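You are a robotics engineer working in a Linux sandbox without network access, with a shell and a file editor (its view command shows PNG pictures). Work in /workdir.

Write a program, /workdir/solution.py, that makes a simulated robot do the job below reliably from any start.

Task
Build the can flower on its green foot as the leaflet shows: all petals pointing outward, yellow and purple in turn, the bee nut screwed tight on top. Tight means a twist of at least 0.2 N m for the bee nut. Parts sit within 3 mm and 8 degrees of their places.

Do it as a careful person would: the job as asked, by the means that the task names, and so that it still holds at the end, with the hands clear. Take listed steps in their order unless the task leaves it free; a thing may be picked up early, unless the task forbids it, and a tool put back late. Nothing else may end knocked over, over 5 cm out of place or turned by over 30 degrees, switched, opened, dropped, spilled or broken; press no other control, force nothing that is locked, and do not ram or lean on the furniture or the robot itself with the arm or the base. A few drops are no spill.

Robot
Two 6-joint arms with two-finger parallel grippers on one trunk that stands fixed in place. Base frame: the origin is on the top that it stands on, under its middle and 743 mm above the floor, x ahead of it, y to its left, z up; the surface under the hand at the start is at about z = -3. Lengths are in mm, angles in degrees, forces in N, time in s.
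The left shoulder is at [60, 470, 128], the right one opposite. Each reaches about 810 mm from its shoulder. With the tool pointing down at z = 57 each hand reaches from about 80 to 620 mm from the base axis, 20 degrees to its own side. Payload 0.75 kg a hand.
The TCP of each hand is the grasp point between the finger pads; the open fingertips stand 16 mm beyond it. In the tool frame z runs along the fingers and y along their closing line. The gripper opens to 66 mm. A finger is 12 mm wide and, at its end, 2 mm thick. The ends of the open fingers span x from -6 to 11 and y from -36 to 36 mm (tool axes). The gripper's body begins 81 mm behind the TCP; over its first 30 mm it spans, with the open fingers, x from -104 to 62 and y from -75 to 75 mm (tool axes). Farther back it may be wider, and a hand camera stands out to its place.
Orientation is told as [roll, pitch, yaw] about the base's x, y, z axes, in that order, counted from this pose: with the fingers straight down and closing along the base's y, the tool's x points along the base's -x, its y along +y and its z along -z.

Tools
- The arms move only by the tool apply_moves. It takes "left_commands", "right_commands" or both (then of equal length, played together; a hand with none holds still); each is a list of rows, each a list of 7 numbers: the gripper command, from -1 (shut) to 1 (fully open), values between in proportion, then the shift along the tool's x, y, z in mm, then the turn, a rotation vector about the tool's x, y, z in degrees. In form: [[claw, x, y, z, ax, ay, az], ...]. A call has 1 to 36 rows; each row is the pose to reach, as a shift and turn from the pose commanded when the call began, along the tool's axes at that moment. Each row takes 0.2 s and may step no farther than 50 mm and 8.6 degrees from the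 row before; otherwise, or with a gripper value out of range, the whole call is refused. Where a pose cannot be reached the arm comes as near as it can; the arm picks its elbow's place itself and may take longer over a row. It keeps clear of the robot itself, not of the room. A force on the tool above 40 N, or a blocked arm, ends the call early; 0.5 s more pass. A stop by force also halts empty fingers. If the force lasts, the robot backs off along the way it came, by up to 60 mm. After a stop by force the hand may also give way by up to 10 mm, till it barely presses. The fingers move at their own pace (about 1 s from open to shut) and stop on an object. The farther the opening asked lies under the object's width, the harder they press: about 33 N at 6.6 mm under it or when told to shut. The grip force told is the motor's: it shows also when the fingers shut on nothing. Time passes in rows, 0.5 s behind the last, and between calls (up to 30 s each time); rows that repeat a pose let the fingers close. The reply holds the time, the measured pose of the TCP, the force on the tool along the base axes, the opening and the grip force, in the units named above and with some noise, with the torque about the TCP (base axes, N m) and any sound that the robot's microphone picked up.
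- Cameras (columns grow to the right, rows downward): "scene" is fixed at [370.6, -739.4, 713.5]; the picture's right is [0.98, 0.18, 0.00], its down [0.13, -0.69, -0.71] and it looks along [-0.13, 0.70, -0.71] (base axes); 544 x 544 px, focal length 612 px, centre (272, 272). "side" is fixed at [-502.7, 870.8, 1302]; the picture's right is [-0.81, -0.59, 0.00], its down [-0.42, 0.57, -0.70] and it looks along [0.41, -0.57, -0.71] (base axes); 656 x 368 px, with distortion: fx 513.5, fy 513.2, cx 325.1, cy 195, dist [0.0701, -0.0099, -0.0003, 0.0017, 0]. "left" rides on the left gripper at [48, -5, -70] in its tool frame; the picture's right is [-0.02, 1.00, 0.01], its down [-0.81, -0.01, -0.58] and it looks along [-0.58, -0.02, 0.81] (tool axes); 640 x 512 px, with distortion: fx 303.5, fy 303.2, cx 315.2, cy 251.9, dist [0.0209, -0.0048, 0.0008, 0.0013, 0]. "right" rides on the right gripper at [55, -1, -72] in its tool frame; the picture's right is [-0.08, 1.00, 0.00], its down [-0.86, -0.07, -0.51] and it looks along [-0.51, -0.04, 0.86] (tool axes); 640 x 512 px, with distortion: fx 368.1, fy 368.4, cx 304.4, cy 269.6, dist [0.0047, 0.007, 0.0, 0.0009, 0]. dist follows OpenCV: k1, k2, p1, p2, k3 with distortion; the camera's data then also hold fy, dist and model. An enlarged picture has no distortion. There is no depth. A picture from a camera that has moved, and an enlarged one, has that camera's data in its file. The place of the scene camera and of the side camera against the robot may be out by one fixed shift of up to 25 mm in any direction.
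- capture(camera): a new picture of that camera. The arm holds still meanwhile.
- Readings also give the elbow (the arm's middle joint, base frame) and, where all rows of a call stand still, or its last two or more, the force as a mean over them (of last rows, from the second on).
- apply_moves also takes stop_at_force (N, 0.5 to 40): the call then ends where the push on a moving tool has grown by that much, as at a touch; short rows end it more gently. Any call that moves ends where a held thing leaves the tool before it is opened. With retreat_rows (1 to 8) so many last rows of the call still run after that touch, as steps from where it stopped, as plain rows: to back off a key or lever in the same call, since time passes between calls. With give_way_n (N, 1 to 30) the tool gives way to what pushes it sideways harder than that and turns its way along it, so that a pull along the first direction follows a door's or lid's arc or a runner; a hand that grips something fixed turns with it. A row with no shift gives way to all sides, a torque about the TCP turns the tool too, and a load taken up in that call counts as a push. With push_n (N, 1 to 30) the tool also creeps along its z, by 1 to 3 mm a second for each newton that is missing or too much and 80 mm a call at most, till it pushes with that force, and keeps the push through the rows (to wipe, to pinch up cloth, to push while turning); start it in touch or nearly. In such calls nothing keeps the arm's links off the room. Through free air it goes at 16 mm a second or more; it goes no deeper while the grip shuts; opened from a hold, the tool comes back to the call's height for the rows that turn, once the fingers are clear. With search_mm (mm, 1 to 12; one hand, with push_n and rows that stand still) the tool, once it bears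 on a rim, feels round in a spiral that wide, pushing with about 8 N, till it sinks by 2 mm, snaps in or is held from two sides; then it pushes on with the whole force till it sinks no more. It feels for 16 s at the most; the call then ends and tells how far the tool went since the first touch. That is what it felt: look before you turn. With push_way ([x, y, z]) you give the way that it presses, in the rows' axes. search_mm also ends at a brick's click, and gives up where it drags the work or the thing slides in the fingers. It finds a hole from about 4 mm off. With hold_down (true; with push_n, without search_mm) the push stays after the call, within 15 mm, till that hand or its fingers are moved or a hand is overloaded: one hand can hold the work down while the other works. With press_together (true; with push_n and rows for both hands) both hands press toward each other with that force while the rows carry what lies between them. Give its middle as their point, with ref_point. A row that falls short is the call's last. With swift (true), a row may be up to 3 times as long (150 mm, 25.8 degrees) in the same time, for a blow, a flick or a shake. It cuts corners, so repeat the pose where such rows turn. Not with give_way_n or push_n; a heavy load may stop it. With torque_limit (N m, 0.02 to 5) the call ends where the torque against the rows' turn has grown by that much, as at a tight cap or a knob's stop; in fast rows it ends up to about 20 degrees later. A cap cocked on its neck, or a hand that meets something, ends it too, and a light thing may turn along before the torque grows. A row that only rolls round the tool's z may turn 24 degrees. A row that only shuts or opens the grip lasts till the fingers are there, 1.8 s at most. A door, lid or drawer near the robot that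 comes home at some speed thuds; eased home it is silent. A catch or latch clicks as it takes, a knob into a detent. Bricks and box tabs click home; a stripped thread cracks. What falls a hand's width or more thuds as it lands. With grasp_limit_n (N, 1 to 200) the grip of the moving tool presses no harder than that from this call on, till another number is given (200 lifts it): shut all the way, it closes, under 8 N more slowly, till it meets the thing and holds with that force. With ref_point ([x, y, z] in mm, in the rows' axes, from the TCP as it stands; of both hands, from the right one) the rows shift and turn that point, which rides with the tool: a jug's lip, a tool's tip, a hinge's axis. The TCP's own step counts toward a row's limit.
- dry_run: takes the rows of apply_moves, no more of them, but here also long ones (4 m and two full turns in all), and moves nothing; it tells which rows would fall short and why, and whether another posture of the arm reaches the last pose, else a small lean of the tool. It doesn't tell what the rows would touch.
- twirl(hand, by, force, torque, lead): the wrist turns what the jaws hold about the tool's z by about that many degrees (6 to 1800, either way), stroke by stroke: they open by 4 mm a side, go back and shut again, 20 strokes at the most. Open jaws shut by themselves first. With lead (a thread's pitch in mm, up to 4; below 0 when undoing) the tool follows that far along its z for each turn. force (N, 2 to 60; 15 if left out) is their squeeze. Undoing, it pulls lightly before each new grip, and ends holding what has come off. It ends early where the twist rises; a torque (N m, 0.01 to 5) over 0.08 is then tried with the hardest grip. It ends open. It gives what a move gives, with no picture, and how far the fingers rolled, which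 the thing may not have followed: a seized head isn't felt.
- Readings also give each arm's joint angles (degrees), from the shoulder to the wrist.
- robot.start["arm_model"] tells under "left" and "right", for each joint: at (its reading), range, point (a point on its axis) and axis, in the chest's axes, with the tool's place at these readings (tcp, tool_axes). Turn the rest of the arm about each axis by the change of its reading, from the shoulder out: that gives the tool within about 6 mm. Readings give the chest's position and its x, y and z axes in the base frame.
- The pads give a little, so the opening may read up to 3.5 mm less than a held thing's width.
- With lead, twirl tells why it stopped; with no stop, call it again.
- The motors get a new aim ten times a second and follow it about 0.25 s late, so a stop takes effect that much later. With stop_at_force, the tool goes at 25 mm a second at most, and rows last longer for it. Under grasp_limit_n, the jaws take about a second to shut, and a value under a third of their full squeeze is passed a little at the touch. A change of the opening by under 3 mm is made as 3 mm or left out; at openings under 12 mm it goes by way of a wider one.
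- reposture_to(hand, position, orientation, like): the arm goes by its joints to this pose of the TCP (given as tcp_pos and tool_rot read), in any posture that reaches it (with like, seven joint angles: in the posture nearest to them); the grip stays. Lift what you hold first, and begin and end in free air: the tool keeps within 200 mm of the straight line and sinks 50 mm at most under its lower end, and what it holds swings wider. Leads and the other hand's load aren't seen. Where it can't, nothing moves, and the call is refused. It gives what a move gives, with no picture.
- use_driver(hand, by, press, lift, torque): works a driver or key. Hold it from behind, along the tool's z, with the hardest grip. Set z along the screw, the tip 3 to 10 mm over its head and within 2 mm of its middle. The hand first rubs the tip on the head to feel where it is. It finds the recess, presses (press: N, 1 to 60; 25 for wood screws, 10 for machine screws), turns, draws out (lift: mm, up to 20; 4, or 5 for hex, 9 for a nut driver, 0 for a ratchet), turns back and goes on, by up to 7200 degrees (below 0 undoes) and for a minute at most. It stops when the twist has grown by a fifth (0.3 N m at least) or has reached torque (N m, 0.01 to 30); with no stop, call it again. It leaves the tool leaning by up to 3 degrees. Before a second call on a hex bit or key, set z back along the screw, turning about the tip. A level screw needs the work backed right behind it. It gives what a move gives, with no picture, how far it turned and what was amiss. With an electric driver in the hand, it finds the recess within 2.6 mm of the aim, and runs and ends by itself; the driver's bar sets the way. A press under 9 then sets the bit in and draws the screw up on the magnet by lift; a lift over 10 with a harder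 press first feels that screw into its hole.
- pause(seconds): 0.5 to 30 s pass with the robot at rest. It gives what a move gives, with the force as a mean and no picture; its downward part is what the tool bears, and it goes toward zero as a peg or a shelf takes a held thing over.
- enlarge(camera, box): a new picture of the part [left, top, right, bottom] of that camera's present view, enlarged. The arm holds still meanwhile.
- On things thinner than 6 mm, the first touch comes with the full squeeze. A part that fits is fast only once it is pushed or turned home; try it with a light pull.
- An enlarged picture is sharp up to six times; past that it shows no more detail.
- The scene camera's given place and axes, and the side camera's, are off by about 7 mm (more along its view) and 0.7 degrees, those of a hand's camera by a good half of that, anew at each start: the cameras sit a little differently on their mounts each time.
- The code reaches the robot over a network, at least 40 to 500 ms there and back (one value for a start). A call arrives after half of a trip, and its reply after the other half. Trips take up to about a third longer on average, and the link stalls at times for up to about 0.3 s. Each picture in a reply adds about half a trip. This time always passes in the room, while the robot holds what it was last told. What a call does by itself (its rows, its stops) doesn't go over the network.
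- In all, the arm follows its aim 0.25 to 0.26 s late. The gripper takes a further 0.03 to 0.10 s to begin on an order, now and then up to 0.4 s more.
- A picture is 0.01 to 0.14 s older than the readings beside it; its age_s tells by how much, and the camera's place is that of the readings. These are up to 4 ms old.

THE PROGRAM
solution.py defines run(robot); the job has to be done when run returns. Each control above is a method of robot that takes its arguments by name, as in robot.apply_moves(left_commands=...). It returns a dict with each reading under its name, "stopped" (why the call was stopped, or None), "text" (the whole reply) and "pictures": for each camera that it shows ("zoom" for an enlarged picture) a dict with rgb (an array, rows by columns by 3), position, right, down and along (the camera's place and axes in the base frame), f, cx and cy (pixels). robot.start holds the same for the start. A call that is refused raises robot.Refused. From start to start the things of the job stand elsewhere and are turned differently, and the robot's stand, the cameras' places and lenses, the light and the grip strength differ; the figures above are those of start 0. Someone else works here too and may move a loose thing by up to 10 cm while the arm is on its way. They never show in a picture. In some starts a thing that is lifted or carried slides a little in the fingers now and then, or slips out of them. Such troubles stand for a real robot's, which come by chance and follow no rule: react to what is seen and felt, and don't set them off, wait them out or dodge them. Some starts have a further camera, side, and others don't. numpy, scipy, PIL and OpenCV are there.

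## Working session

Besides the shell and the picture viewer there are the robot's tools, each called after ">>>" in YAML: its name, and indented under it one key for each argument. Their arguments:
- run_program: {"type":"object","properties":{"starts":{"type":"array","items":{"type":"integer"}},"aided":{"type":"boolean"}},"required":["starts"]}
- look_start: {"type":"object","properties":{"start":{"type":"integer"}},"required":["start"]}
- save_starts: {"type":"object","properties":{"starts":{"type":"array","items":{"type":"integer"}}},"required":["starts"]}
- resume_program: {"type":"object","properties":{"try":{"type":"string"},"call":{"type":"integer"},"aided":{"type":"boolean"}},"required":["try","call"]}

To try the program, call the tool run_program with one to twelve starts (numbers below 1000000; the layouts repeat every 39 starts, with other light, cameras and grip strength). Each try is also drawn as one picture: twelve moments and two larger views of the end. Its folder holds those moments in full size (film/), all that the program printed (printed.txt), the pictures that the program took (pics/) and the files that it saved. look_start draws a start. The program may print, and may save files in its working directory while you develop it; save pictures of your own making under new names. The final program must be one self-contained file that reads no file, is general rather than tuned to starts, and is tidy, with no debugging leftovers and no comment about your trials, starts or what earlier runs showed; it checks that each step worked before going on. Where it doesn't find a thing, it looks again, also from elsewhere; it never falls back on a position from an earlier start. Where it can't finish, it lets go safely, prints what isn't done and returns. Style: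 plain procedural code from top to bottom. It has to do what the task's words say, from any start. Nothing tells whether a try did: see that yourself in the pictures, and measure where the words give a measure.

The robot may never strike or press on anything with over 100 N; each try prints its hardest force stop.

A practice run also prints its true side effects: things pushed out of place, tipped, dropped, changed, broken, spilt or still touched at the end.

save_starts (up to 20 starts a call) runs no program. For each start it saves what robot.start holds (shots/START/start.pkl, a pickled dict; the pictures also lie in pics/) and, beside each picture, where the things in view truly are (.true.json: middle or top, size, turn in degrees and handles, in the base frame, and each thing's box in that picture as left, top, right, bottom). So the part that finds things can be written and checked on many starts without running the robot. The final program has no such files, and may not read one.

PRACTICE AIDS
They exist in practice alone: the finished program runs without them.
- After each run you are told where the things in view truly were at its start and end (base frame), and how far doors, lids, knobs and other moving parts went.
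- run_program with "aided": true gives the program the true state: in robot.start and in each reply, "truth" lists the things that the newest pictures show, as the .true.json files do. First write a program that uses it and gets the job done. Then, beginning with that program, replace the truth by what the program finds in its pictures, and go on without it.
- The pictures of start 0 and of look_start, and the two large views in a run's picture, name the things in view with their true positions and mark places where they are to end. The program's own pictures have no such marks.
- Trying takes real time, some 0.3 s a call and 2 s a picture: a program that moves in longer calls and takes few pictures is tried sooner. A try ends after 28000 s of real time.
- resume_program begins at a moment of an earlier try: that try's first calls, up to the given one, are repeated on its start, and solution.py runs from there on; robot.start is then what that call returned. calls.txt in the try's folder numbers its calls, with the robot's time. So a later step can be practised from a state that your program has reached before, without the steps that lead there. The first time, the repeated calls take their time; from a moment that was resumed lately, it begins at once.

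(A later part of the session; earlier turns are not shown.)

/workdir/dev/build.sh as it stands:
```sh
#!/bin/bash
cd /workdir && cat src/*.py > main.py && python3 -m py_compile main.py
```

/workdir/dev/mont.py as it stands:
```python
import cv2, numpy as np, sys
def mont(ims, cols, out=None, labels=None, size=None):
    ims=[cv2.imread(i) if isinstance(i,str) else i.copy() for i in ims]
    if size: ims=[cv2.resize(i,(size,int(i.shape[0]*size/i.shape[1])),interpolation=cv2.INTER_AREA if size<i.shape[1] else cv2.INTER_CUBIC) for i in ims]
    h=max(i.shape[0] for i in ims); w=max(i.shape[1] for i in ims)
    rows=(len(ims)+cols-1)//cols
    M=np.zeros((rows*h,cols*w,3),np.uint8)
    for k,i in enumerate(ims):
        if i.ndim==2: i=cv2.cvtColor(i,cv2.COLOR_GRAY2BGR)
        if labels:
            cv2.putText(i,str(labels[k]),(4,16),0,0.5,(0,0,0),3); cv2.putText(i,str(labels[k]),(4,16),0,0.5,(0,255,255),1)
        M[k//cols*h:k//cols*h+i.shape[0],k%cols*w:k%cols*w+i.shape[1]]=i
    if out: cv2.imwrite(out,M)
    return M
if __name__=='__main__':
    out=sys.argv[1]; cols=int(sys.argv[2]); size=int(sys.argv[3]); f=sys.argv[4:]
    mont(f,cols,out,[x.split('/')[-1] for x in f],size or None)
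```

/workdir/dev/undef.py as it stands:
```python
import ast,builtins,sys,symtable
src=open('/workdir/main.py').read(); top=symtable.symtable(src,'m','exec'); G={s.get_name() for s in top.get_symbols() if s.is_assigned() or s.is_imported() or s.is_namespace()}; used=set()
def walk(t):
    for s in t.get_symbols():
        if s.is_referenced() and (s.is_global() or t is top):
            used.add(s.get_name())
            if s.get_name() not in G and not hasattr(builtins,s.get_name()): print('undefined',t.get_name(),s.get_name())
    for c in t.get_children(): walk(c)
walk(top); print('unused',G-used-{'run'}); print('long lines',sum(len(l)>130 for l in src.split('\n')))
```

```bash
cd /workdir && cat src/90_job.py dev/full.py dev/hooks.py dev/sb.sh dev/lg.sh dev/use.sh
```

```text
# ---------------------------------------------------------------- the job

ORDER = ["foot"] + STACK[:4] + 6 * ["large petal"] + STACK[4:6] + 6 * ["small petal"] + STACK[6:]
PATIENCE = 40


def kinds_due():
    """The kinds of the parts that the flower still lacks, in the leaflet's order."""
    due = list(ORDER)
    for part in parts_that_are("built"):
        if part["kind"] in due:
            due.remove(part["kind"])
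    return due


def goals_for(part):
    return slot_goals(part) if "petal" in part["kind"] else rod_goals(len(stacked()))


def in_the_way(part):
    """Whether the flower will spread over this part, or hem it in, before its turn comes."""
    kind, pose = part["kind"], part["pose"]
    if kind == kinds_due()[0] or part["removals"] > 1 or norm((pose - foot()["pose"])[:2, 3]) > 220:
        return False
    level = max(level + ("petal" in kind) for level, ring in enumerate(STACK) if kind in (ring, PETAL_OF.get(ring)))
    flower = flower_to_come(level)
    if cKDTree(np.vstack(flower)[:, :2], balanced_tree=False).query(part_cloud(part)[::5, :2])[0].min() < 8:
        return True
    grasps, own = grasps_for(kind)
    return start_costs(part, grasps, own, flower).min() > start_costs(part, grasps, own).min() + 2.5


def free_of_flower(part):
    return obstacles(part, [circle(radius, 0, 90) + foot()["pose"][:3, 3] - 30 * UP for radius in (50, 80, 110)])


def next_move():
    """The part to deal with now, and its next move. Parts in the way go first, then those that lie awkwardly."""
    kind = kinds_due()[0]
    if not parts_that_are("held") and kind in ("leaves", "large disc"):
        for part in filter(in_the_way, parts_that_are("loose")):
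            move = plan(part, table_places(part, free_of_flower(part)), regrasp=False)
            if move:
                return part, move
    if not parts_that_are("held") and len(stacked()) < 3 and not nut_can_be_turned(rod_top()):
        move = foot_move()
        if move:
            return foot(), move
    if not parts_that_are("held") and "petal" in kind:
        share_out_slots(parts_that_are("loose", kind=kind))
    parts = parts_that_are("held") or sorted(parts_that_are("loose", kind=kind), key=lambda part: (
        len(part["failed"]) // 3, part["pose"][2, 2] > 0.6, norm((part["pose"] - foot()["pose"])[:2, 3]) / 200 - part["effort"]))
    for part in parts:
        move = plan(part, goals_for(part))
        if move:
            return part, move
        part["setbacks"] += 3
    for near in parts_that_are("loose") if not parts_that_are("held") else ():
        if near["kind"] != kind and near["removals"] < 2 and norm(middle_of(near) - middle_of(parts[0])) < 90:
            move = plan(near, table_places(near, free_of_flower(near)), regrasp=False)
            if move:
                return near, move
    raise Setback(f"there is no way to get a {kind} to its place")


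def carry_out(part, move):
    """Makes one move with a part. If that fails, moves like it become dearer."""
    hand, place = move["hand"], move["place"]
    part["failed"].append((hand, (part if part["state"] == "loose" else place)["pose"] @ move["grasp"]))
    part["setbacks"] = part["setbacks"] + 1 if part["state"] == "held" else 0
    if part["state"] == "loose":
        pick(hand, part, move["grasp"])
    elif part["kind"] == "foot":
        slide_foot(hand, move["grasp"], place)
    elif "slot" in place:
        plant(hand, part, place)
    elif "level" in place and part["kind"] == "bee":
        start_nut(hand, part)
    elif "level" in place:
        thread(hand, part, place)
    else:
        put_down(hand, part, place)
    part["failed"].pop()


def note_slip(hand):
    """Books that a part has left the fingers. Right over its place, it may have dropped into it."""
    part, tool = ARMS[hand]["load"], tool_pose(hand)
    ARMS[hand]["load"], pose = None, tool @ inv(part.pop("grasp"))
    part.update(state="lost", pose=pose)
    set_gap(hand, grip_width(part["kind"]) + PLAY)
    glide(hand, tool @ shift(z=-25), step=7, rest=0, free=False)
    for place in goals_for(part) if part["kind"] == kinds_due()[0] else ():
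        if norm((place["pose"] - pose)[:2, 3]) < 6 and angle_between(place["pose"][:3, 0], pose[:3, 0]) < 7.5:
            part.update(state="built", pose=place["pose"], slot=place.get("slot"), level=place.get("level"))
            return confirm(hand, part, tool)
    raise Setback(f"the {part['kind']} has slipped out of the fingers")


def give_up_search(kind):
    """A part that was let go in its place, and is found nowhere else, is taken to be hidden there."""
    for part in parts_that_are("lost", kind=kind):
        if "seat" in part:
            print(f"A {kind} could not be checked.")
            part.update(state="built", pose=part.pop("seat"), checked=len(ORDER) + 1)
            return
    raise Setback(f"no {kind} is found")


def unchecked_petals():
    """The petals of the highest disc that have not been seen in place since the last part was added."""
    count = len(parts_that_are("built"))
    return [petal for petal in parts_that_are("built", kind=PETAL_OF.get(anchor()["kind"], "none")) if petal["checked"] < count]


def take_step():
    """Does the next thing that is to be done."""
    kind = (kinds_due() + [None])[0]
    for hand in HANDS:
        part = ARMS[hand]["load"]
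        if part and has_slipped(hand):
            return note_slip(hand)
        if part and (part["kind"] != kind or part["setbacks"] > 3):
            part["removals"] += 1
            return set_aside(hand, free_of_flower(part))
    if not kind and stacked()[-1]["twist"] < TIGHT:
        return screw_nut(stacked()[-1])
    if kind in ("spacer", "small disc", "dome", None) and unchecked_petals():
        return inspect(unchecked_petals())
    if not parts_that_are("held") and not search(kind) and not parts_that_are("loose", kind=kind):
        return give_up_search(kind)
    if kind == "foot":
        part = parts_that_are("loose", kind=kind)[0]
        return part.update(state="built", pose=levelled(kind, part["pose"]))
    return carry_out(*next_move())


def work_left():
    """What is still to be done, in words."""
    if kinds_due():
        return kinds_due() + ["tightening the nut"]
    return ["tightening the nut"] * (stacked()[-1]["twist"] < TIGHT) or ["the last check"] * bool(unchecked_petals())


def build_flower():
    least, idle = len(work_left()), 0
    while work_left() and idle < PATIENCE:
        attempt(take_step)
        least, idle = min(least, len(work_left())), idle + 1 if len(work_left()) >= least else 0


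def clear_hands():
    """Lays down what is still held, and parks the hands."""
    for hand in 3 * HANDS:
        if ARMS[hand]["load"]:
            attempt(set_aside, hand, free_of_flower(ARMS[hand]["load"]))
    for hand in HANDS:
        attempt(travel, hand, PARKED)


def run(robot):
    begin(robot)
    survey()
    build_flower()
    clear_hands()
    if work_left():
        print(f"Not done: {', '.join(work_left())}.")
    else:
        print(f"The flower is built; the wrist read {stacked()[-1]['twist']} N m at the nut.")
PATIENCE=16
_bf0=build_flower
def build_flower():
    dbg(WORLD['calibration'],wanted(),[ARMS[h]['finger_score'] for h in HANDS],round(time.time()-T0),round(time.process_time())); _bf0()
def run(robot):
    try: _run(robot)
    except Exception as e: print(repr(e)[:100]); DBG.write(traceback.format_exc())
    finally: finish()

# ======== development hooks
import pickle, time, os, sys
np.set_printoptions(precision=2, suppress=True, linewidth=200)
LOG = []; COUNT = dict(calls=0, pics=0); T0 = time.time(); DBG = open('dbg.txt', 'w', buffering=1)
def dbg(*a): print('[%d %.0fs p%d]' % (COUNT['calls'], LINK['last']['t'], COUNT['pics'] - 1), *a, file=DBG)
_call = call
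def _strip(r):
    d = {a: b for a, b in r.items() if a != 'pictures'}
    if r.get('pictures'): d['pictures'] = {c: {a: b for a, b in p.items() if a != 'rgb'} for c, p in r['pictures'].items()}
    return d
def call(name, **k):
    if not LOG: LOG.append(('start', None, _strip(LINK['robot'].start), {}))
    COUNT['calls'] += 1; r = _call(name, **k); d = _strip(r)
    if r.get('pictures'):
        COUNT['pics'] += 1; d['npic'] = COUNT['pics']; d['q'] = {h: read_joints(h) for h in HANDS}
    if 'truth' in r: LINK['truth'] = r['truth']
    if r.get('stopped'): dbg('STOPPED', name, r['stopped'])
    for line in r.get('text', '').split('\n'):
        if 'sound' in line or 'heard' in line: dbg('SOUND', line)
    LOG.append((name, k, d, {h: ARMS[h]['command'] for h in HANDS}))
    return r
def note(*a): NOTES.append((COUNT['pics'] - 1, pickle.dumps(a)))
NOTES = []
def save_log(): pickle.dump(LOG, open('log.pkl', 'wb')); pickle.dump(NOTES, open('notes.pkl', 'wb'))
def snap(light=False):
    W = dict(WORLD)
    if light: W.update(fixed=None, parts=[dict(p, sightings=[{'hand': s['hand']} for s in p['sightings']]) for p in W['parts']], sightings=[{k: s[k] for k in ('hand', 'joints')} for s in W['sightings']], clutter=None)
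    return W, ARMS
def checkpoint(): pickle.dump(snap(), open('state_%d.pkl' % COUNT['calls'], 'wb'))
_parts_in = parts_in
def parts_in(picture, outline, thorough=False):
    t = time.process_time(); r = _parts_in(picture, outline, thorough); note('parts_in', outline, thorough, r, snap(True))
    if WORLD['surveyed'] and r: dbg('    parts_in', outline.mean(0).round(), round(spread(outline)), [(s['kind'], s['colour'], '%.2f' % s['score']) for s in r], round(time.process_time() - t, 1))
    return r
def desc(m):
    if not m: return 'NONE'
    g=m['grasp']; return '%.1f %s az %.0f lean %.0f steps %d'%(m['cost'],m['hand'][0],wrap(bearing(g[:3,1])-90),np.degrees(np.arctan2(g[2,0],-g[2,2])),m['steps'])
def _wrap(name, after):
    f = globals()[name]
    def g(*a, **k):
        ctx = after(*a, **k); next(ctx)
        try: r = f(*a, **k)
        except Setback as e:
            try: ctx.send(e)
            except StopIteration: pass
            raise
        try: ctx.send(r)
        except StopIteration: pass
        return r
    globals()[name] = g
FITS = []
def _bf(*a, **k):
    r = yield
    FITS.append(r)
_wrap('best_fit', _bf)
def _fits(): return [('%.2f/%.2f' % (s['score'], s['shown']) if s else None) for s in FITS]
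def _idx(part): return [p is part for p in WORLD['parts']].index(True)
def _la(hand, part, *a, **k):
    FITS.clear(); b = part['pose']; before = pickle.dumps(snap(True)); r = yield
    dbg('  look_at', part['kind'], r, _fits(), (part['pose'] - b)[:3, 3].round(1), six_of(inv(b) @ part['pose'])[3:].round(1)); note('look_at', hand, _idx(part), list(FITS), pickle.loads(before))
_wrap('look_at', _la)
def _lh(hand, *a, **k):
    FITS.clear(); part = ARMS[hand]['load']; b = inv(part['grasp']); before = pickle.dumps(snap(True)); r = yield
    n = inv(part['grasp']); dbg('  in_hand', r, _fits(), 'gap', finger_gap(hand), (n - b)[:3, 3].round(1), rot_vector(n[:3, :3] @ b[:3, :3].T).round(1)); note('in_hand', hand, _idx(part), list(FITS), pickle.loads(before))
_wrap('look_in_hand', _lh)
def _co(part, move):
    if part['state'] == 'loose': checkpoint(); save_log()
    dbg('MOVE', part['kind'], part['colour'], part['state'], part['pose'][:3, 3].round(), 'tilt %.0f' % angle_between(part['pose'][:3, 2], UP), desc(move), move['place'].get('slot', '')); r = yield
    pass
_wrap('carry_out', _co)
def _di(hand, goal, point, free=True):
    m = miss_of(hand, goal, point); r = yield
    dbg('    dip', '' if free else 'push', round(m[2], 1), miss_of(hand, goal, point).round(1))
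_wrap('dip', _di)
def _se(hand, goal, point, across, *a, **k):
    c = COUNT['calls']; m = miss_of(hand, goal, point); r = yield
    dbg('    settle', r or across, COUNT['calls'] - c, m.round(1), miss_of(hand, goal, point).round(1) if COUNT['calls'] > c else '')
_wrap('settle', _se)
def _gl(hand, goal, step=12.0, rest=1, free=True, **k):
    r = yield
    if not free and rest: dbg('    push', miss_of(hand, goal, FINGERTIP).round(1), LINK['last'][hand + '_ft_force'])
_wrap('glide', _gl)
def restore(robot, f):
    W, A = pickle.load(open('/workdir/runs/' + f, 'rb')); LINK.update(robot=robot, last=robot.start); WORLD.update(W); ARMS.update(A); build_shapes(W['scale'])
def _ts():
    r = yield
    if isinstance(r, Setback): dbg('STEP-SETBACK', r)
_wrap('take_step', _ts)
for _n in ('search', 'set_aside', 'note_slip', 'find_flower'):
    def _w(*a, _n=_n, **k):
        c = COUNT['calls']; r = yield
        if COUNT['calls'] > c: dbg(_n.upper(), a[0], r, 'calls', COUNT['calls'] - c)
    _wrap(_n, _w)
_search0 = search
def search(kind):
    if COUNT['pics'] > 520: raise RuntimeError('too many pictures')
    return _search0(kind)
def _ro(hand, start, angles, force, *a, **k):
    r = yield
    b = [p for p in WORLD['parts'] if p['kind'] == 'bee'][0]
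    dbg('    screw', round(angles[-1]), 'T', r, miss_of(hand, start, FINGERTIP).round(1), 'Fz', LINK['last'][hand + '_ft_force'][2], 'gap', finger_gap(hand), 'rise %.1f' % b.get('rise', 0))
_wrap('screw', _ro)
def _ti(*a):
    checkpoint(); r = yield
_wrap('tighten', _ti)
import traceback
def attempt(step, *a):
    try: step(*a)
    except Setback as e:
        if step is not take_step: dbg('SETBACK', step.__name__, e)
    except (ValueError, IndexError, cv2.error): dbg('ERROR', traceback.format_exc())
for _n in ('inspect', 'confirm', 'screw_nut', 'give_up_search', 'look_on_flower'):
    def _w(*a, _n=_n, **k):
        c = COUNT['calls']
        if _n in ('inspect', 'screw_nut'): checkpoint(); dbg(_n.upper())
        r = yield
        if r: dbg(_n.upper(), r if not isinstance(r, list) else [(s['score'], s['pose'][:3, 3]) for s in r])
    _wrap(_n, _w)
_run = run
def finish():
    checkpoint(); save_log(); dbg('END', kinds_due()[:1], len(kinds_due()), [p['twist'] for p in WORLD['parts'] if p['kind'] == 'bee']); print(COUNT, round(time.time() - T0), round(time.process_time()))
_take_step = take_step
def take_step():
    if time.time() - T0 > 4500: raise RuntimeError('too long')
    return _take_step()
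def _lp(hand, disc):
    b = disc['pose']; r = yield
    dbg('  past', '%.2f/%.2f' % (LAST[0]['score'], LAST[0]['shown']), (LAST[0]['pose'] - b)[:3, 3].round(1))
_wrap('look_past_fingers', _lp)
LAST = [None, None]
def _fp(picture, kind, pose, *a, **k):
    r = yield
    LAST[:] = r, pose
_wrap('fit_pose', _fp)
def _lr(hand, near):
    r = yield
    if not r: dbg('  tip', '%.2f/%.2f' % (LAST[0]['score'], LAST[0]['shown']), (rod_top() - LAST[1][:3, 3]).round(1)); note('tip', hand, 0, [LAST[0]], snap(True))
_wrap('look_at_rod', _lr)
def _tu(hand, disc):
    b = disc['pose']; r = yield
    if disc['pose'] is not b: dbg('  TRUE_UP', round(wrap(bearing(disc['pose'][:3, 0]) - bearing(b[:3, 0])), 1))
_wrap('true_up', _tu)
#!/bin/bash
# setbacks of a run
for d in /workdir/runs/$1_start*; do echo "== ${d##*start}: $(grep -E "SETBACK|ERROR|Error|SOUND|SEARCH|SET_ASIDE|FIND_FL|END|GIVE" $d/dbg.txt | sed -E 's/ [0-9]+s p/p/; s/STEP-SETBACK //; s/the //g; s/large petal/LP/g; s/small petal/SP/g; s/ None calls [0-9]+//; s/ out of fingers//; s/ to its place//; s/there is //' | cut -c1-70 | head -${2:-26} | tr '\n' ' ')"; done
#!/bin/bash
# usage: lg.sh run from to [grep -v pattern]
awk -v a=$2 -v b=$3 '{n=substr($1,2)+0; if(n>=a&&n<=b)print}' /workdir/runs/$1/dbg.txt | grep -Ev "${4:-XXXX}" | sed -E 's/ [0-9]+s p/ p/; s/-?0\. /0 /g; s/-?0\.\]/0]/g; s/ +/ /g; s/\[ /[/g; s/ \]/]/g; s/large petal/LP/g; s/small petal/SP/g; s/'"'"'//g; s/True/T/' | cut -c1-150
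#!/bin/bash
cd /workdir && dev/build.sh && cat main.py dev/hooks.py dev/$1.py > solution.py && python3 -m py_compile solution.py
```

```bash
cd /workdir && dev/use.sh full && python3 dev/undef.py; dev/lg.sh 038_start7 1013 1115 'settle|dip' | head -50
```

```text
unused set()
long lines 1
[1013 p339] in_hand T [None, None, 0.82/0.85] gap 26.0 [0.9 0 -0.8] [0 9.6 0]
[1013 p339] STEP-SETBACK the dome has slid in the fingers
[1013 p339] MOVE dome orange held [471. 140 -4.] tilt 0 0.0 l az 0 lean -30 steps 1 
[1015 p340] look_at small disc T [0.89/0.50] [0 0.6 -0.3] [0.1 -0.1 0.5]
[1017 p341] tip 1.00/1.00 [0.5 -0.3 0]
[1019 p342] in_hand T [0.87/0.86] gap 26.0 [-0.1 0 0.1] [0 -0.4 0]
[1023 p342] push [-0.1 -0.2 0.1] [6.4, -19.7, 2.3]
[1027 p343] look_at dome T [0.88/0.81] [-0.3 -0.3 -0.2] [0 0 0]
[1027 p343] MOVE bee brass loose [261. 104. -4.] tilt 0 7.0 l az 60 lean -0 steps 2 
[1029 p344] look_at bee T [0.80/1.00] [-0.8 0.1 1.4] [0 0 0]
[1035 p344] STOPPED apply_moves stopped in row 5 (left hand): the held thing left the tool; the commanded pose is now the measured one
[1035 p344] STEP-SETBACK stopped in row 5 (left hand): the held thing left the tool; the commanded pose is now the measured one
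[1037 p344] NOTE_SLIP left the bee has slipped out of the fingers calls 2
[1037 p344] STEP-SETBACK the bee has slipped out of the fingers
[1061 p362] parts_in [257. 110 4.] 29 [(bee, brass, 0.79)] 0.3
[1065 p366] SEARCH bee T calls 28
[1065 p366] MOVE bee brass loose [261. 109. 2.] tilt 90 9.7 l az 75 lean 35 steps 2 
[1068 p367] look_at bee T [0.68/1.00, 0.75/1.00, None] [-2.5 2.6 6.] [-0.2 0.8 0]
[1080 p368] in_hand T [0.98/0.89] gap 23.9 [-0.1 -0.1 0.5] [0.1 -1.1 0.1]
[1080 p368] MOVE bee brass held [258. 111. 8.] tilt 90 7.4 l az 75 lean 36 steps 2 
[1082 p369] in_hand T [0.96/0.90] gap 23.9 [0.2 -0.1 0] [0.2 1. 0.2]
[1097 p369] MOVE bee brass loose [173. 14. -4.] tilt 2 0.0 r az 105 lean -0 steps 1 
[1100 p370] look_at bee False [None, None, None] [0 0 0] [0 0 0]
[1102 p371] look_at bee False [None, None, None] [0 0 0] [0 0 0]
[1104 p372] look_at bee False [None, None, None] [0 0 0] [0 0 0]
[1104 p372] STEP-SETBACK the bee is not where it was
[1113 p379] LOOK_ON_FLOWER [(np.float64(0.5909090909090909), array([251.46, -51.21, 68.88]))]
[1113 p379] SEARCH bee T calls 9
[1113 p379] STEP-SETBACK there is no way to get a bee to its place
[1113 p379] STEP-SETBACK there is no way to get a bee to its place
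[1113 p379] STEP-SETBACK there is no way to get a bee to its place
[1113 p379] STEP-SETBACK there is no way to get a bee to its place
[1113 p379] STEP-SETBACK there is no way to get a bee to its place
[1113 p379] STEP-SETBACK there is no way to get a bee to its place
[1113 p379] STEP-SETBACK there is no way to get a bee to its place
[1113 p379] STEP-SETBACK there is no way to get a bee to its place
[1113 p379] STEP-SETBACK there is no way to get a bee to its place
[1113 p379] STEP-SETBACK there is no way to get a bee to its place
[1113 p379] STEP-SETBACK there is no way to get a bee to its place
[1115 p379] END [bee] 1 [0.0]
```

```bash
cd /workdir && cat src/40_pictures.py; cat dev/i1.py dev/i8.py dev/i9.py dev/i3.py dev/i4.py
```

```text
# ---------------------------------------------------------------- pictures

HUES = {"purple": (255, 315, 0.2), "teal": (148, 192, 0.25), "green": (85, 148, 0.25), "yellow": (46, 75, 0.3),
        "brass": (33, 52, 0.45), "wood": (26, 46, 0.25), "orange": (8, 31, 0.55)}


def take_picture(hand, box=None):
    taken = call("enlarge", camera=hand, box=box or [0, 0, *ARMS[hand]["lens"]["size"].tolist()])["pictures"]["zoom"]
    return dict(lens_of(taken), hand=hand, joints=read_joints(hand), gap=finger_gap(hand),
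                rgb=cv2.GaussianBlur(np.asarray(taken["rgb"], np.float32), (0, 0), 0.8))


def zoom_on(hand, points, margin):
    """An enlarged picture that shows these points with a margin round them."""
    lens, local = ARMS[hand]["lens"], moved(inv(tool_pose(hand) @ ARMS[hand]["mount"]), points)
    size, spots = lens["size"], pixels(lens, local)
    pad = margin * lens["focal"] / max(local[:, 2].mean(), 50)
    low, high = np.clip(spots.min(0) - pad, 0, size), np.clip(spots.max(0) + pad, 0, size)
    half = size / 2 * np.clip(((high - low) / size).max(), 1 / 6, 1)
    middle = np.clip((low + high) / 2, half, size - half)
    return take_picture(hand, np.round(np.r_[middle - half, middle + half]).astype(int).tolist())


def camera_of(picture):
    return pose_at(picture["hand"], picture["joints"]) @ ARMS[picture["hand"]]["mount"]


def pixels(picture, local):
    return local[..., :2] / np.maximum(local[..., 2:], 5.0) * picture["focal"] + picture["centre"]


def inside(picture, spots, border=3):
    return ((spots >= border) & (spots < picture["size"] - 1 - border)).all(-1)


def on_level(picture, spots, height):
    """Where the rays of these pixels pass a height over the table."""
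    camera = camera_of(picture)
    slopes = (np.atleast_2d(spots) - picture["centre"]) / picture["focal"]
    rays = np.c_[slopes, np.ones(len(slopes))] @ camera[:3, :3].T
    return camera[:3, 3] + rays * (WORLD["table"] + height - camera[2, 3]) / np.minimum(rays[:, 2:], -0.05)


def values_at(image, spots):
    columns, rows = np.clip(np.round(spots), 0, np.array(image.shape[1::-1]) - 1).astype(int).T
    return image[rows, columns]


def grown(mask, reach):
    brush = cv2.getStructuringElement(cv2.MORPH_ELLIPSE, (2 * int(reach) + 1,) * 2)
    return cv2.dilate(mask.astype(np.uint8), brush) > 0


def patches(mask, least):
    """The connected patches of a mask that have at least so many pixels, the largest first."""
    _, labels, stats, _ = cv2.connectedComponentsWithStats(mask.astype(np.uint8), connectivity=4)
    return [labels == i for i in 1 + np.argsort(-stats[1:, 4]) if stats[i, 4] >= least]


def outline_of(mask):
    return cv2.convexHull(cv2.findNonZero(mask.astype(np.uint8)))[:, 0].astype(float)


def finger_solids(gap):
    """The corners of convex solids that cover the fingers, in the tool frame."""
    rim = np.array([[5.6, -0.4, 0.4], [5.6, 2.5, 0.4], [22, 4.4, -52], [20, 28, -52],
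                    [26.5, 6.6, -68], [26.5, 35, -68], [26.5, 8, -88], [26.5, 35, -88]]) + [0, gap / 2, 0]
    return [FINGERTIP + np.vstack([corners * [way, side, 1] for way in (-1, 1)])
            for side in (-1, 1) for corners in (rim[:4], rim[2:])]


def covered(picture, solids):
    """The pixels that these convex solids cover."""
    mask, back = np.zeros(picture["rgb"].shape[:2], np.uint8), inv(camera_of(picture))
    for corners in solids:
        cv2.fillConvexPoly(mask, cv2.convexHull(np.round(pixels(picture, moved(back, corners))).astype(np.int32)), 1)
    return mask > 0


def finger_mask(picture):
    tool = pose_at(picture["hand"], picture["joints"])
    return covered(picture, [moved(tool, corners) for corners in finger_solids(picture["gap"])])


def parts_mask(picture, parts):
    return covered(picture, [moved(part["pose"], corners) for part in parts for corners in SHAPES[part["kind"]]["corners"]])


def steepness(picture):
    """The change of colour from pixel to pixel, as a share of the brightness."""
    smooth = np.log(cv2.GaussianBlur(picture["rgb"], (0, 0), 0.8) + 25)
    return np.hypot(cv2.Sobel(smooth, -1, 1, 0), cv2.Sobel(smooth, -1, 0, 1)).max(2) / 8


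def learn_cast(picture):
    """Takes a camera's colour cast from the grey table."""
    rgb = picture["rgb"]
    plain = rgb[(steepness(picture) < 0.015) & (rgb.min(2) > 70) & (rgb.max(2) < 245) & (rgb.min(2) > 0.65 * rgb.max(2))]
    if len(plain) > 1000:
        ARMS[picture["hand"]]["casts"].append(np.median(plain / plain.mean(1, keepdims=True), axis=0))


def tones(picture):
    """Hue, saturation and brightness, with the colour cast taken out."""
    if "tones" not in picture:
        cast = np.median(ARMS[picture["hand"]]["casts"] or [np.ones(3)], axis=0)
        picture["tones"] = cv2.split(cv2.cvtColor(np.float32(picture["rgb"] / cast / 255), cv2.COLOR_RGB2HSV))
    return picture["tones"]


def colour_mask(picture, colour):
    hue, saturation, brightness = tones(picture)
    if colour == "white":
        return (saturation < 0.25) & (brightness > 0.25)
    low, high, least = HUES[colour]
    return (hue >= low) & (hue < high) & (saturation > least) & (saturation * brightness > 0.06)


def table_mask(picture):
    """The pixels of a wide picture that show bare table: large, smooth, grey patches."""
    _, saturation, brightness = tones(picture)
    plain = (saturation < 0.16) & (brightness > 0.17) & ~grown(steepness(picture) > 0.025, 1)
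    plain &= ~grown(finger_mask(picture), 6)
    return np.any([np.zeros_like(plain)] + patches(plain, (0.27 * picture["focal"]) ** 2), axis=0)


def spots_in(picture):
    """The outlines, on the table, of what may be parts in a wide picture."""
    table, fingers = table_mask(picture), grown(finger_mask(picture), 8)
    warm = colour_mask(picture, "wood") | colour_mask(picture, "orange") | colour_mask(picture, "brass")
    masks = [colour_mask(picture, colour) for colour in ("purple", "teal", "green", "yellow")]
    masks = [~grown(~grown(mask, 2), 2) for mask in masks + [warm]]
    if WORLD["surveyed"]:
        known = grown(parts_mask(picture, parts_that_are("loose", "built")), 4)
        table, masks = table | grown(known, 4), [mask & ~known for mask in masks]
    pale = grown(~grown(table | fingers | (tones(picture)[1] > 0.3), 6), 6)
    spots = []
    for mask in [~table, pale] + masks:
        for patch in patches(mask, 25):
            away, outline = cv2.distanceTransform(np.uint8(~patch), cv2.DIST_L2, 3), outline_of(patch)
            bare = max(table[(away > 4) & (away < reach)].sum() / (away < reach)[away > 4].sum() for reach in (10, 28))
            if bare > 0.22 and not fingers[patch].any() and inside(picture, outline).all():
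                points = on_level(picture, outline, 8)
                if 3.5 < spread(points) < 80:
                    spots.append(points)
    return sorted(spots, key=spread, reverse=True)


def spread(points):
    return norm(points - points.mean(0), axis=1).max()


from f2 import *
run=sys.argv[1]; L,P=load(run); N=dict(notes(run))
W,A=pickle.load(open(sorted(glob.glob(f'/workdir/runs/{run}/state_*.pkl'))[0],'rb')); WORLD.update(W)
def at_pic(i):
    setstate(N[i][-1])
    for n,k,d,c in L:
        if 'left_tcp_pos' in d: LINK['last']=d
        if d.get('npic')==i+1: break
    return N[i]
def desc(m):
    if not m: return 'NONE'
    g=m['grasp']; return '%.1f %s az %.0f lean %.0f steps %d'%(m['cost'],m['hand'][0],wrap(bearing(g[:3,1])-90),np.degrees(np.arctan2(g[2,0],-g[2,2])),m['steps'])
if __name__=='__main__':
  for i in map(int,sys.argv[2:]):
    a=at_pic(i); part=WORLD['parts'][a[2]]; hand=a[1]; ARMS[hand]['load']=part
    print(moved(part['grasp'],FINGERTIP), part['grasp'][:3,2], part['pose'][:3,3], foot()['pose'][:3,3])
    tree=obstacles(part); g=part['grasp'][None]
    for pl in goals_for(part):
        print(pl['slot'],reach_costs(pl,g).ravel(),[ (joints_for(hand,t[0]).round(), ease(hand,t,grip_width(part['kind'])+PLAY,tree).round(2)) for t in tool_ways(pl,g)])
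    t=time.time(); print(desc(plan(part,goals_for(part))),time.time()-t, np.array(free_spots(part,tree)))
from i1 import *
ims=[]
for i in map(int,sys.argv[2:]):
    a=at_pic(i); hand=a[1]; part=WORLD['parts'][a[2]]; ARMS[hand]['load']=part; p=pic(P[i]); pose=pose_at(hand,p['joints'])@inv(part['grasp'])
    sc=screens_in(p,pose[:3,3],part)
    print(i,p['gap'],len(sc),[len(seen_edges(p,part['kind'],pose,s)[0]) for s in (sc,sc[:4],[])],[(round(s['score'],2),round(s['shown'],2)) for r in (.5,2.5,5) for s in [fit_pose(p,part['kind'],pose,sc,r,(2.,4.))]])
    s=dict(kind=part['kind'],local=inv(camera_of(p))@pose,score=0); f=f'/tmp/{i}.png'; cv2.imwrite(f,overlay(p,[s])); ims.append(f)
import subprocess; subprocess.run(['python3','/workdir/dev/mont.py','/workdir/view/a.png','3','460']+ims)
from f2 import *
import subprocess
ims=[]
for arg in sys.argv[1:]:
    if 'start' in arg:
        run=arg; L,P=load(run); N=dict(notes(run)); continue
    i=int(arg); p=pic(P[i]); setstate(N[i][-1]); im=np.uint8(255*(bgr(p)/255.)**.6); m=ARMS[p['hand']]['mount']
    for k,c in enumerate(finger_solids(p['gap'])):
        c=c.reshape(-1,4,3)
        segs=[(r[a],r[b]) for r in c for a,b in ((0,1),(1,3),(3,2),(2,0))]+[(a,b) for r,t in zip(c,c[1:]) for a,b in zip(r,t)]
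        for a,b in segs:
            l=moved(inv(m),np.linspace(a,b,60)); u=pixels(p,l[l[:,2]>5])
            if len(u)>1: cv2.polylines(im,[u.round().astype(np.int32)],False,(0,255,0) if k%2 else (255,255,0),1)
    cv2.putText(im,str(m[:3,3].round()),(5,500),0,1,(0,0,255),2)
    f=f'/tmp/{run.split("start")[1]}_{i}.png'; cv2.imwrite(f,im); ims.append(f)
subprocess.run(['python3','/workdir/dev/mont.py','/workdir/view/a.png','3','520']+ims)
from i1 import *
def last_state(run):
    f=sorted(glob.glob(f'/workdir/runs/{run}/state_*.pkl'),key=lambda f:int(f.split('_')[-1][:-4]))[-1]
    W,A=pickle.load(open(f,'rb')); WORLD.update(W); ARMS.update(A); build_shapes(W['scale'])
def drawmap(f):
    im=np.full((800,1300,3),255,np.uint8)
    def px(P): return np.c_[700-P[:,1],720-P[:,0]].astype(int)
    F=WORLD['fixed']; F=F[np.argsort(F[:,2])]
    for u,z in zip(px(F),F[:,2]): cv2.circle(im,tuple(u),2,(int(max(0,200-3*z)),)*2+(int(min(255,max(z,200-3*z))),),-1)
    for p in parts_that_are('loose','built'):
        for u in px(part_cloud(p)): cv2.circle(im,tuple(u),1,(200,100,0),-1)
    cv2.imwrite(f,im)
if __name__=='__main__':
    last_state(run); kind=kinds_due()[0]; G,own=grasps_for(kind); drawmap('/tmp/map%s.png'%run.split('start')[1])
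    for p in parts_that_are('loose',kind=kind):
        pl=dict(pose=p['pose'],rises=(max(.3-lowest_point(p),0),16.),cost=0.); c=reach_costs(pl,G)
        print(p['pose'][:3,3],p['pose'][:3,2],lowest_point(p),np.isfinite(c).sum(1),start_costs(p,G,own).min())
        tree=obstacles(p); R=[]
        for h,i in zip(*np.where(np.isfinite(c))):
            t=tool_ways(pl,G[i:i+1])[0]; m,r=arm_balls(HANDS[h],t,grip_width(kind)+PLAY); e=ball_room(m,r,tree,12.)[0]/np.minimum(1.2+.35*r,6)
            R.append((e.min(),desc(dict(cost=own[i],hand=HANDS[h],grasp=G[i],steps=0)),m[0,e.argmin()].round(),r[e.argmin()].round(1)))
        for r in sorted(R,key=lambda r:-r[0])[:3]: print('   ',round(r[0],2),*r[1:])
from i3 import *
last_state(run); kind=kinds_due()[0]
for n,k,d,c in L:
    if 'left_tcp_pos' in d: LINK['last']=d
for p in parts_that_are('loose',kind=kind):
    t=time.time(); m=plan(p,goals_for(p)); print(p['pose'][:3,3].round(),p['pose'][:3,2].round(2),desc(m), m and by_blade(m['grasp']), m and m['place']['pose'][:3,2:4].T.round(2), time.time()-t)
```

```bash
cd /workdir/dev && export OMP_NUM_THREADS=1 && cat v.py f2.py && python3 v.py 038_start7 344 367 368 369 370 371 373 378 379
```

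```text
from f2 import *
import subprocess
ims=[]
for arg in sys.argv[1:]:
    if 'start' in arg:
        run=arg; L,P=load(run); N=dict(notes(run)); continue
    i=int(arg); p=pic(P[i]); a=N.get(i)
    if a: setstate(a[-1]); im=overlay(p,sorted([s for s in a[3] if s],key=lambda s:s['score'])[-1:] if a[0]!='parts_in' else a[3])
    else: im=bgr(p)
    f=f'/tmp/{run.split("start")[1]}_{i}.png'; cv2.imwrite(f,im); ims.append(f)
n=len(ims); c=min(n,3 if n<7 else 4)
subprocess.run(['python3','/workdir/dev/mont.py','/workdir/view/a.png',str(c),str(min(640,1400//c))]+ims)
from off import *
def notes(run):
    for i,b in pickle.load(open(f'/workdir/runs/{run}/notes.pkl','rb')): yield i,pickle.loads(b)
def setstate(s):
    W,A=s; f=WORLD.get('fixed'); WORLD.update(W); WORLD['fixed']=f; [ARMS[h].update(A[h]) for h in HANDS]
    if abs(SHAPES['foot']['height']/152.6-W['scale'])>1e-6: build_shapes(W['scale'])
if __name__=='__main__':
    # usage: run picnumbers...
    run=sys.argv[1]; L,P=load(run); want=[int(a) for a in sys.argv[2:]]; ims=[]; N={}
    for i,a in notes(run): N[i]=a
    for i in want:
        p=pic(P[i]); a=N.get(i)
        if a: setstate(a[-1]); im=overlay(p,[s for s in a[3] if s][-1:] if a[0]!='parts_in' else a[3])
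        else: im=bgr(p)
        cv2.putText(im,str(i),(5,35),0,1.2,(0,0,255),2); cv2.imwrite(f'/tmp/f2_{len(ims)}.png',im); ims.append(f'/tmp/f2_{len(ims)}.png')
    import subprocess; n=len(ims); c=min(n,3 if n<10 else 4)
    subprocess.run(['python3','/workdir/dev/mont.py','/workdir/view/a.png',str(c),str(min(640,1500//c))]+ims)
```

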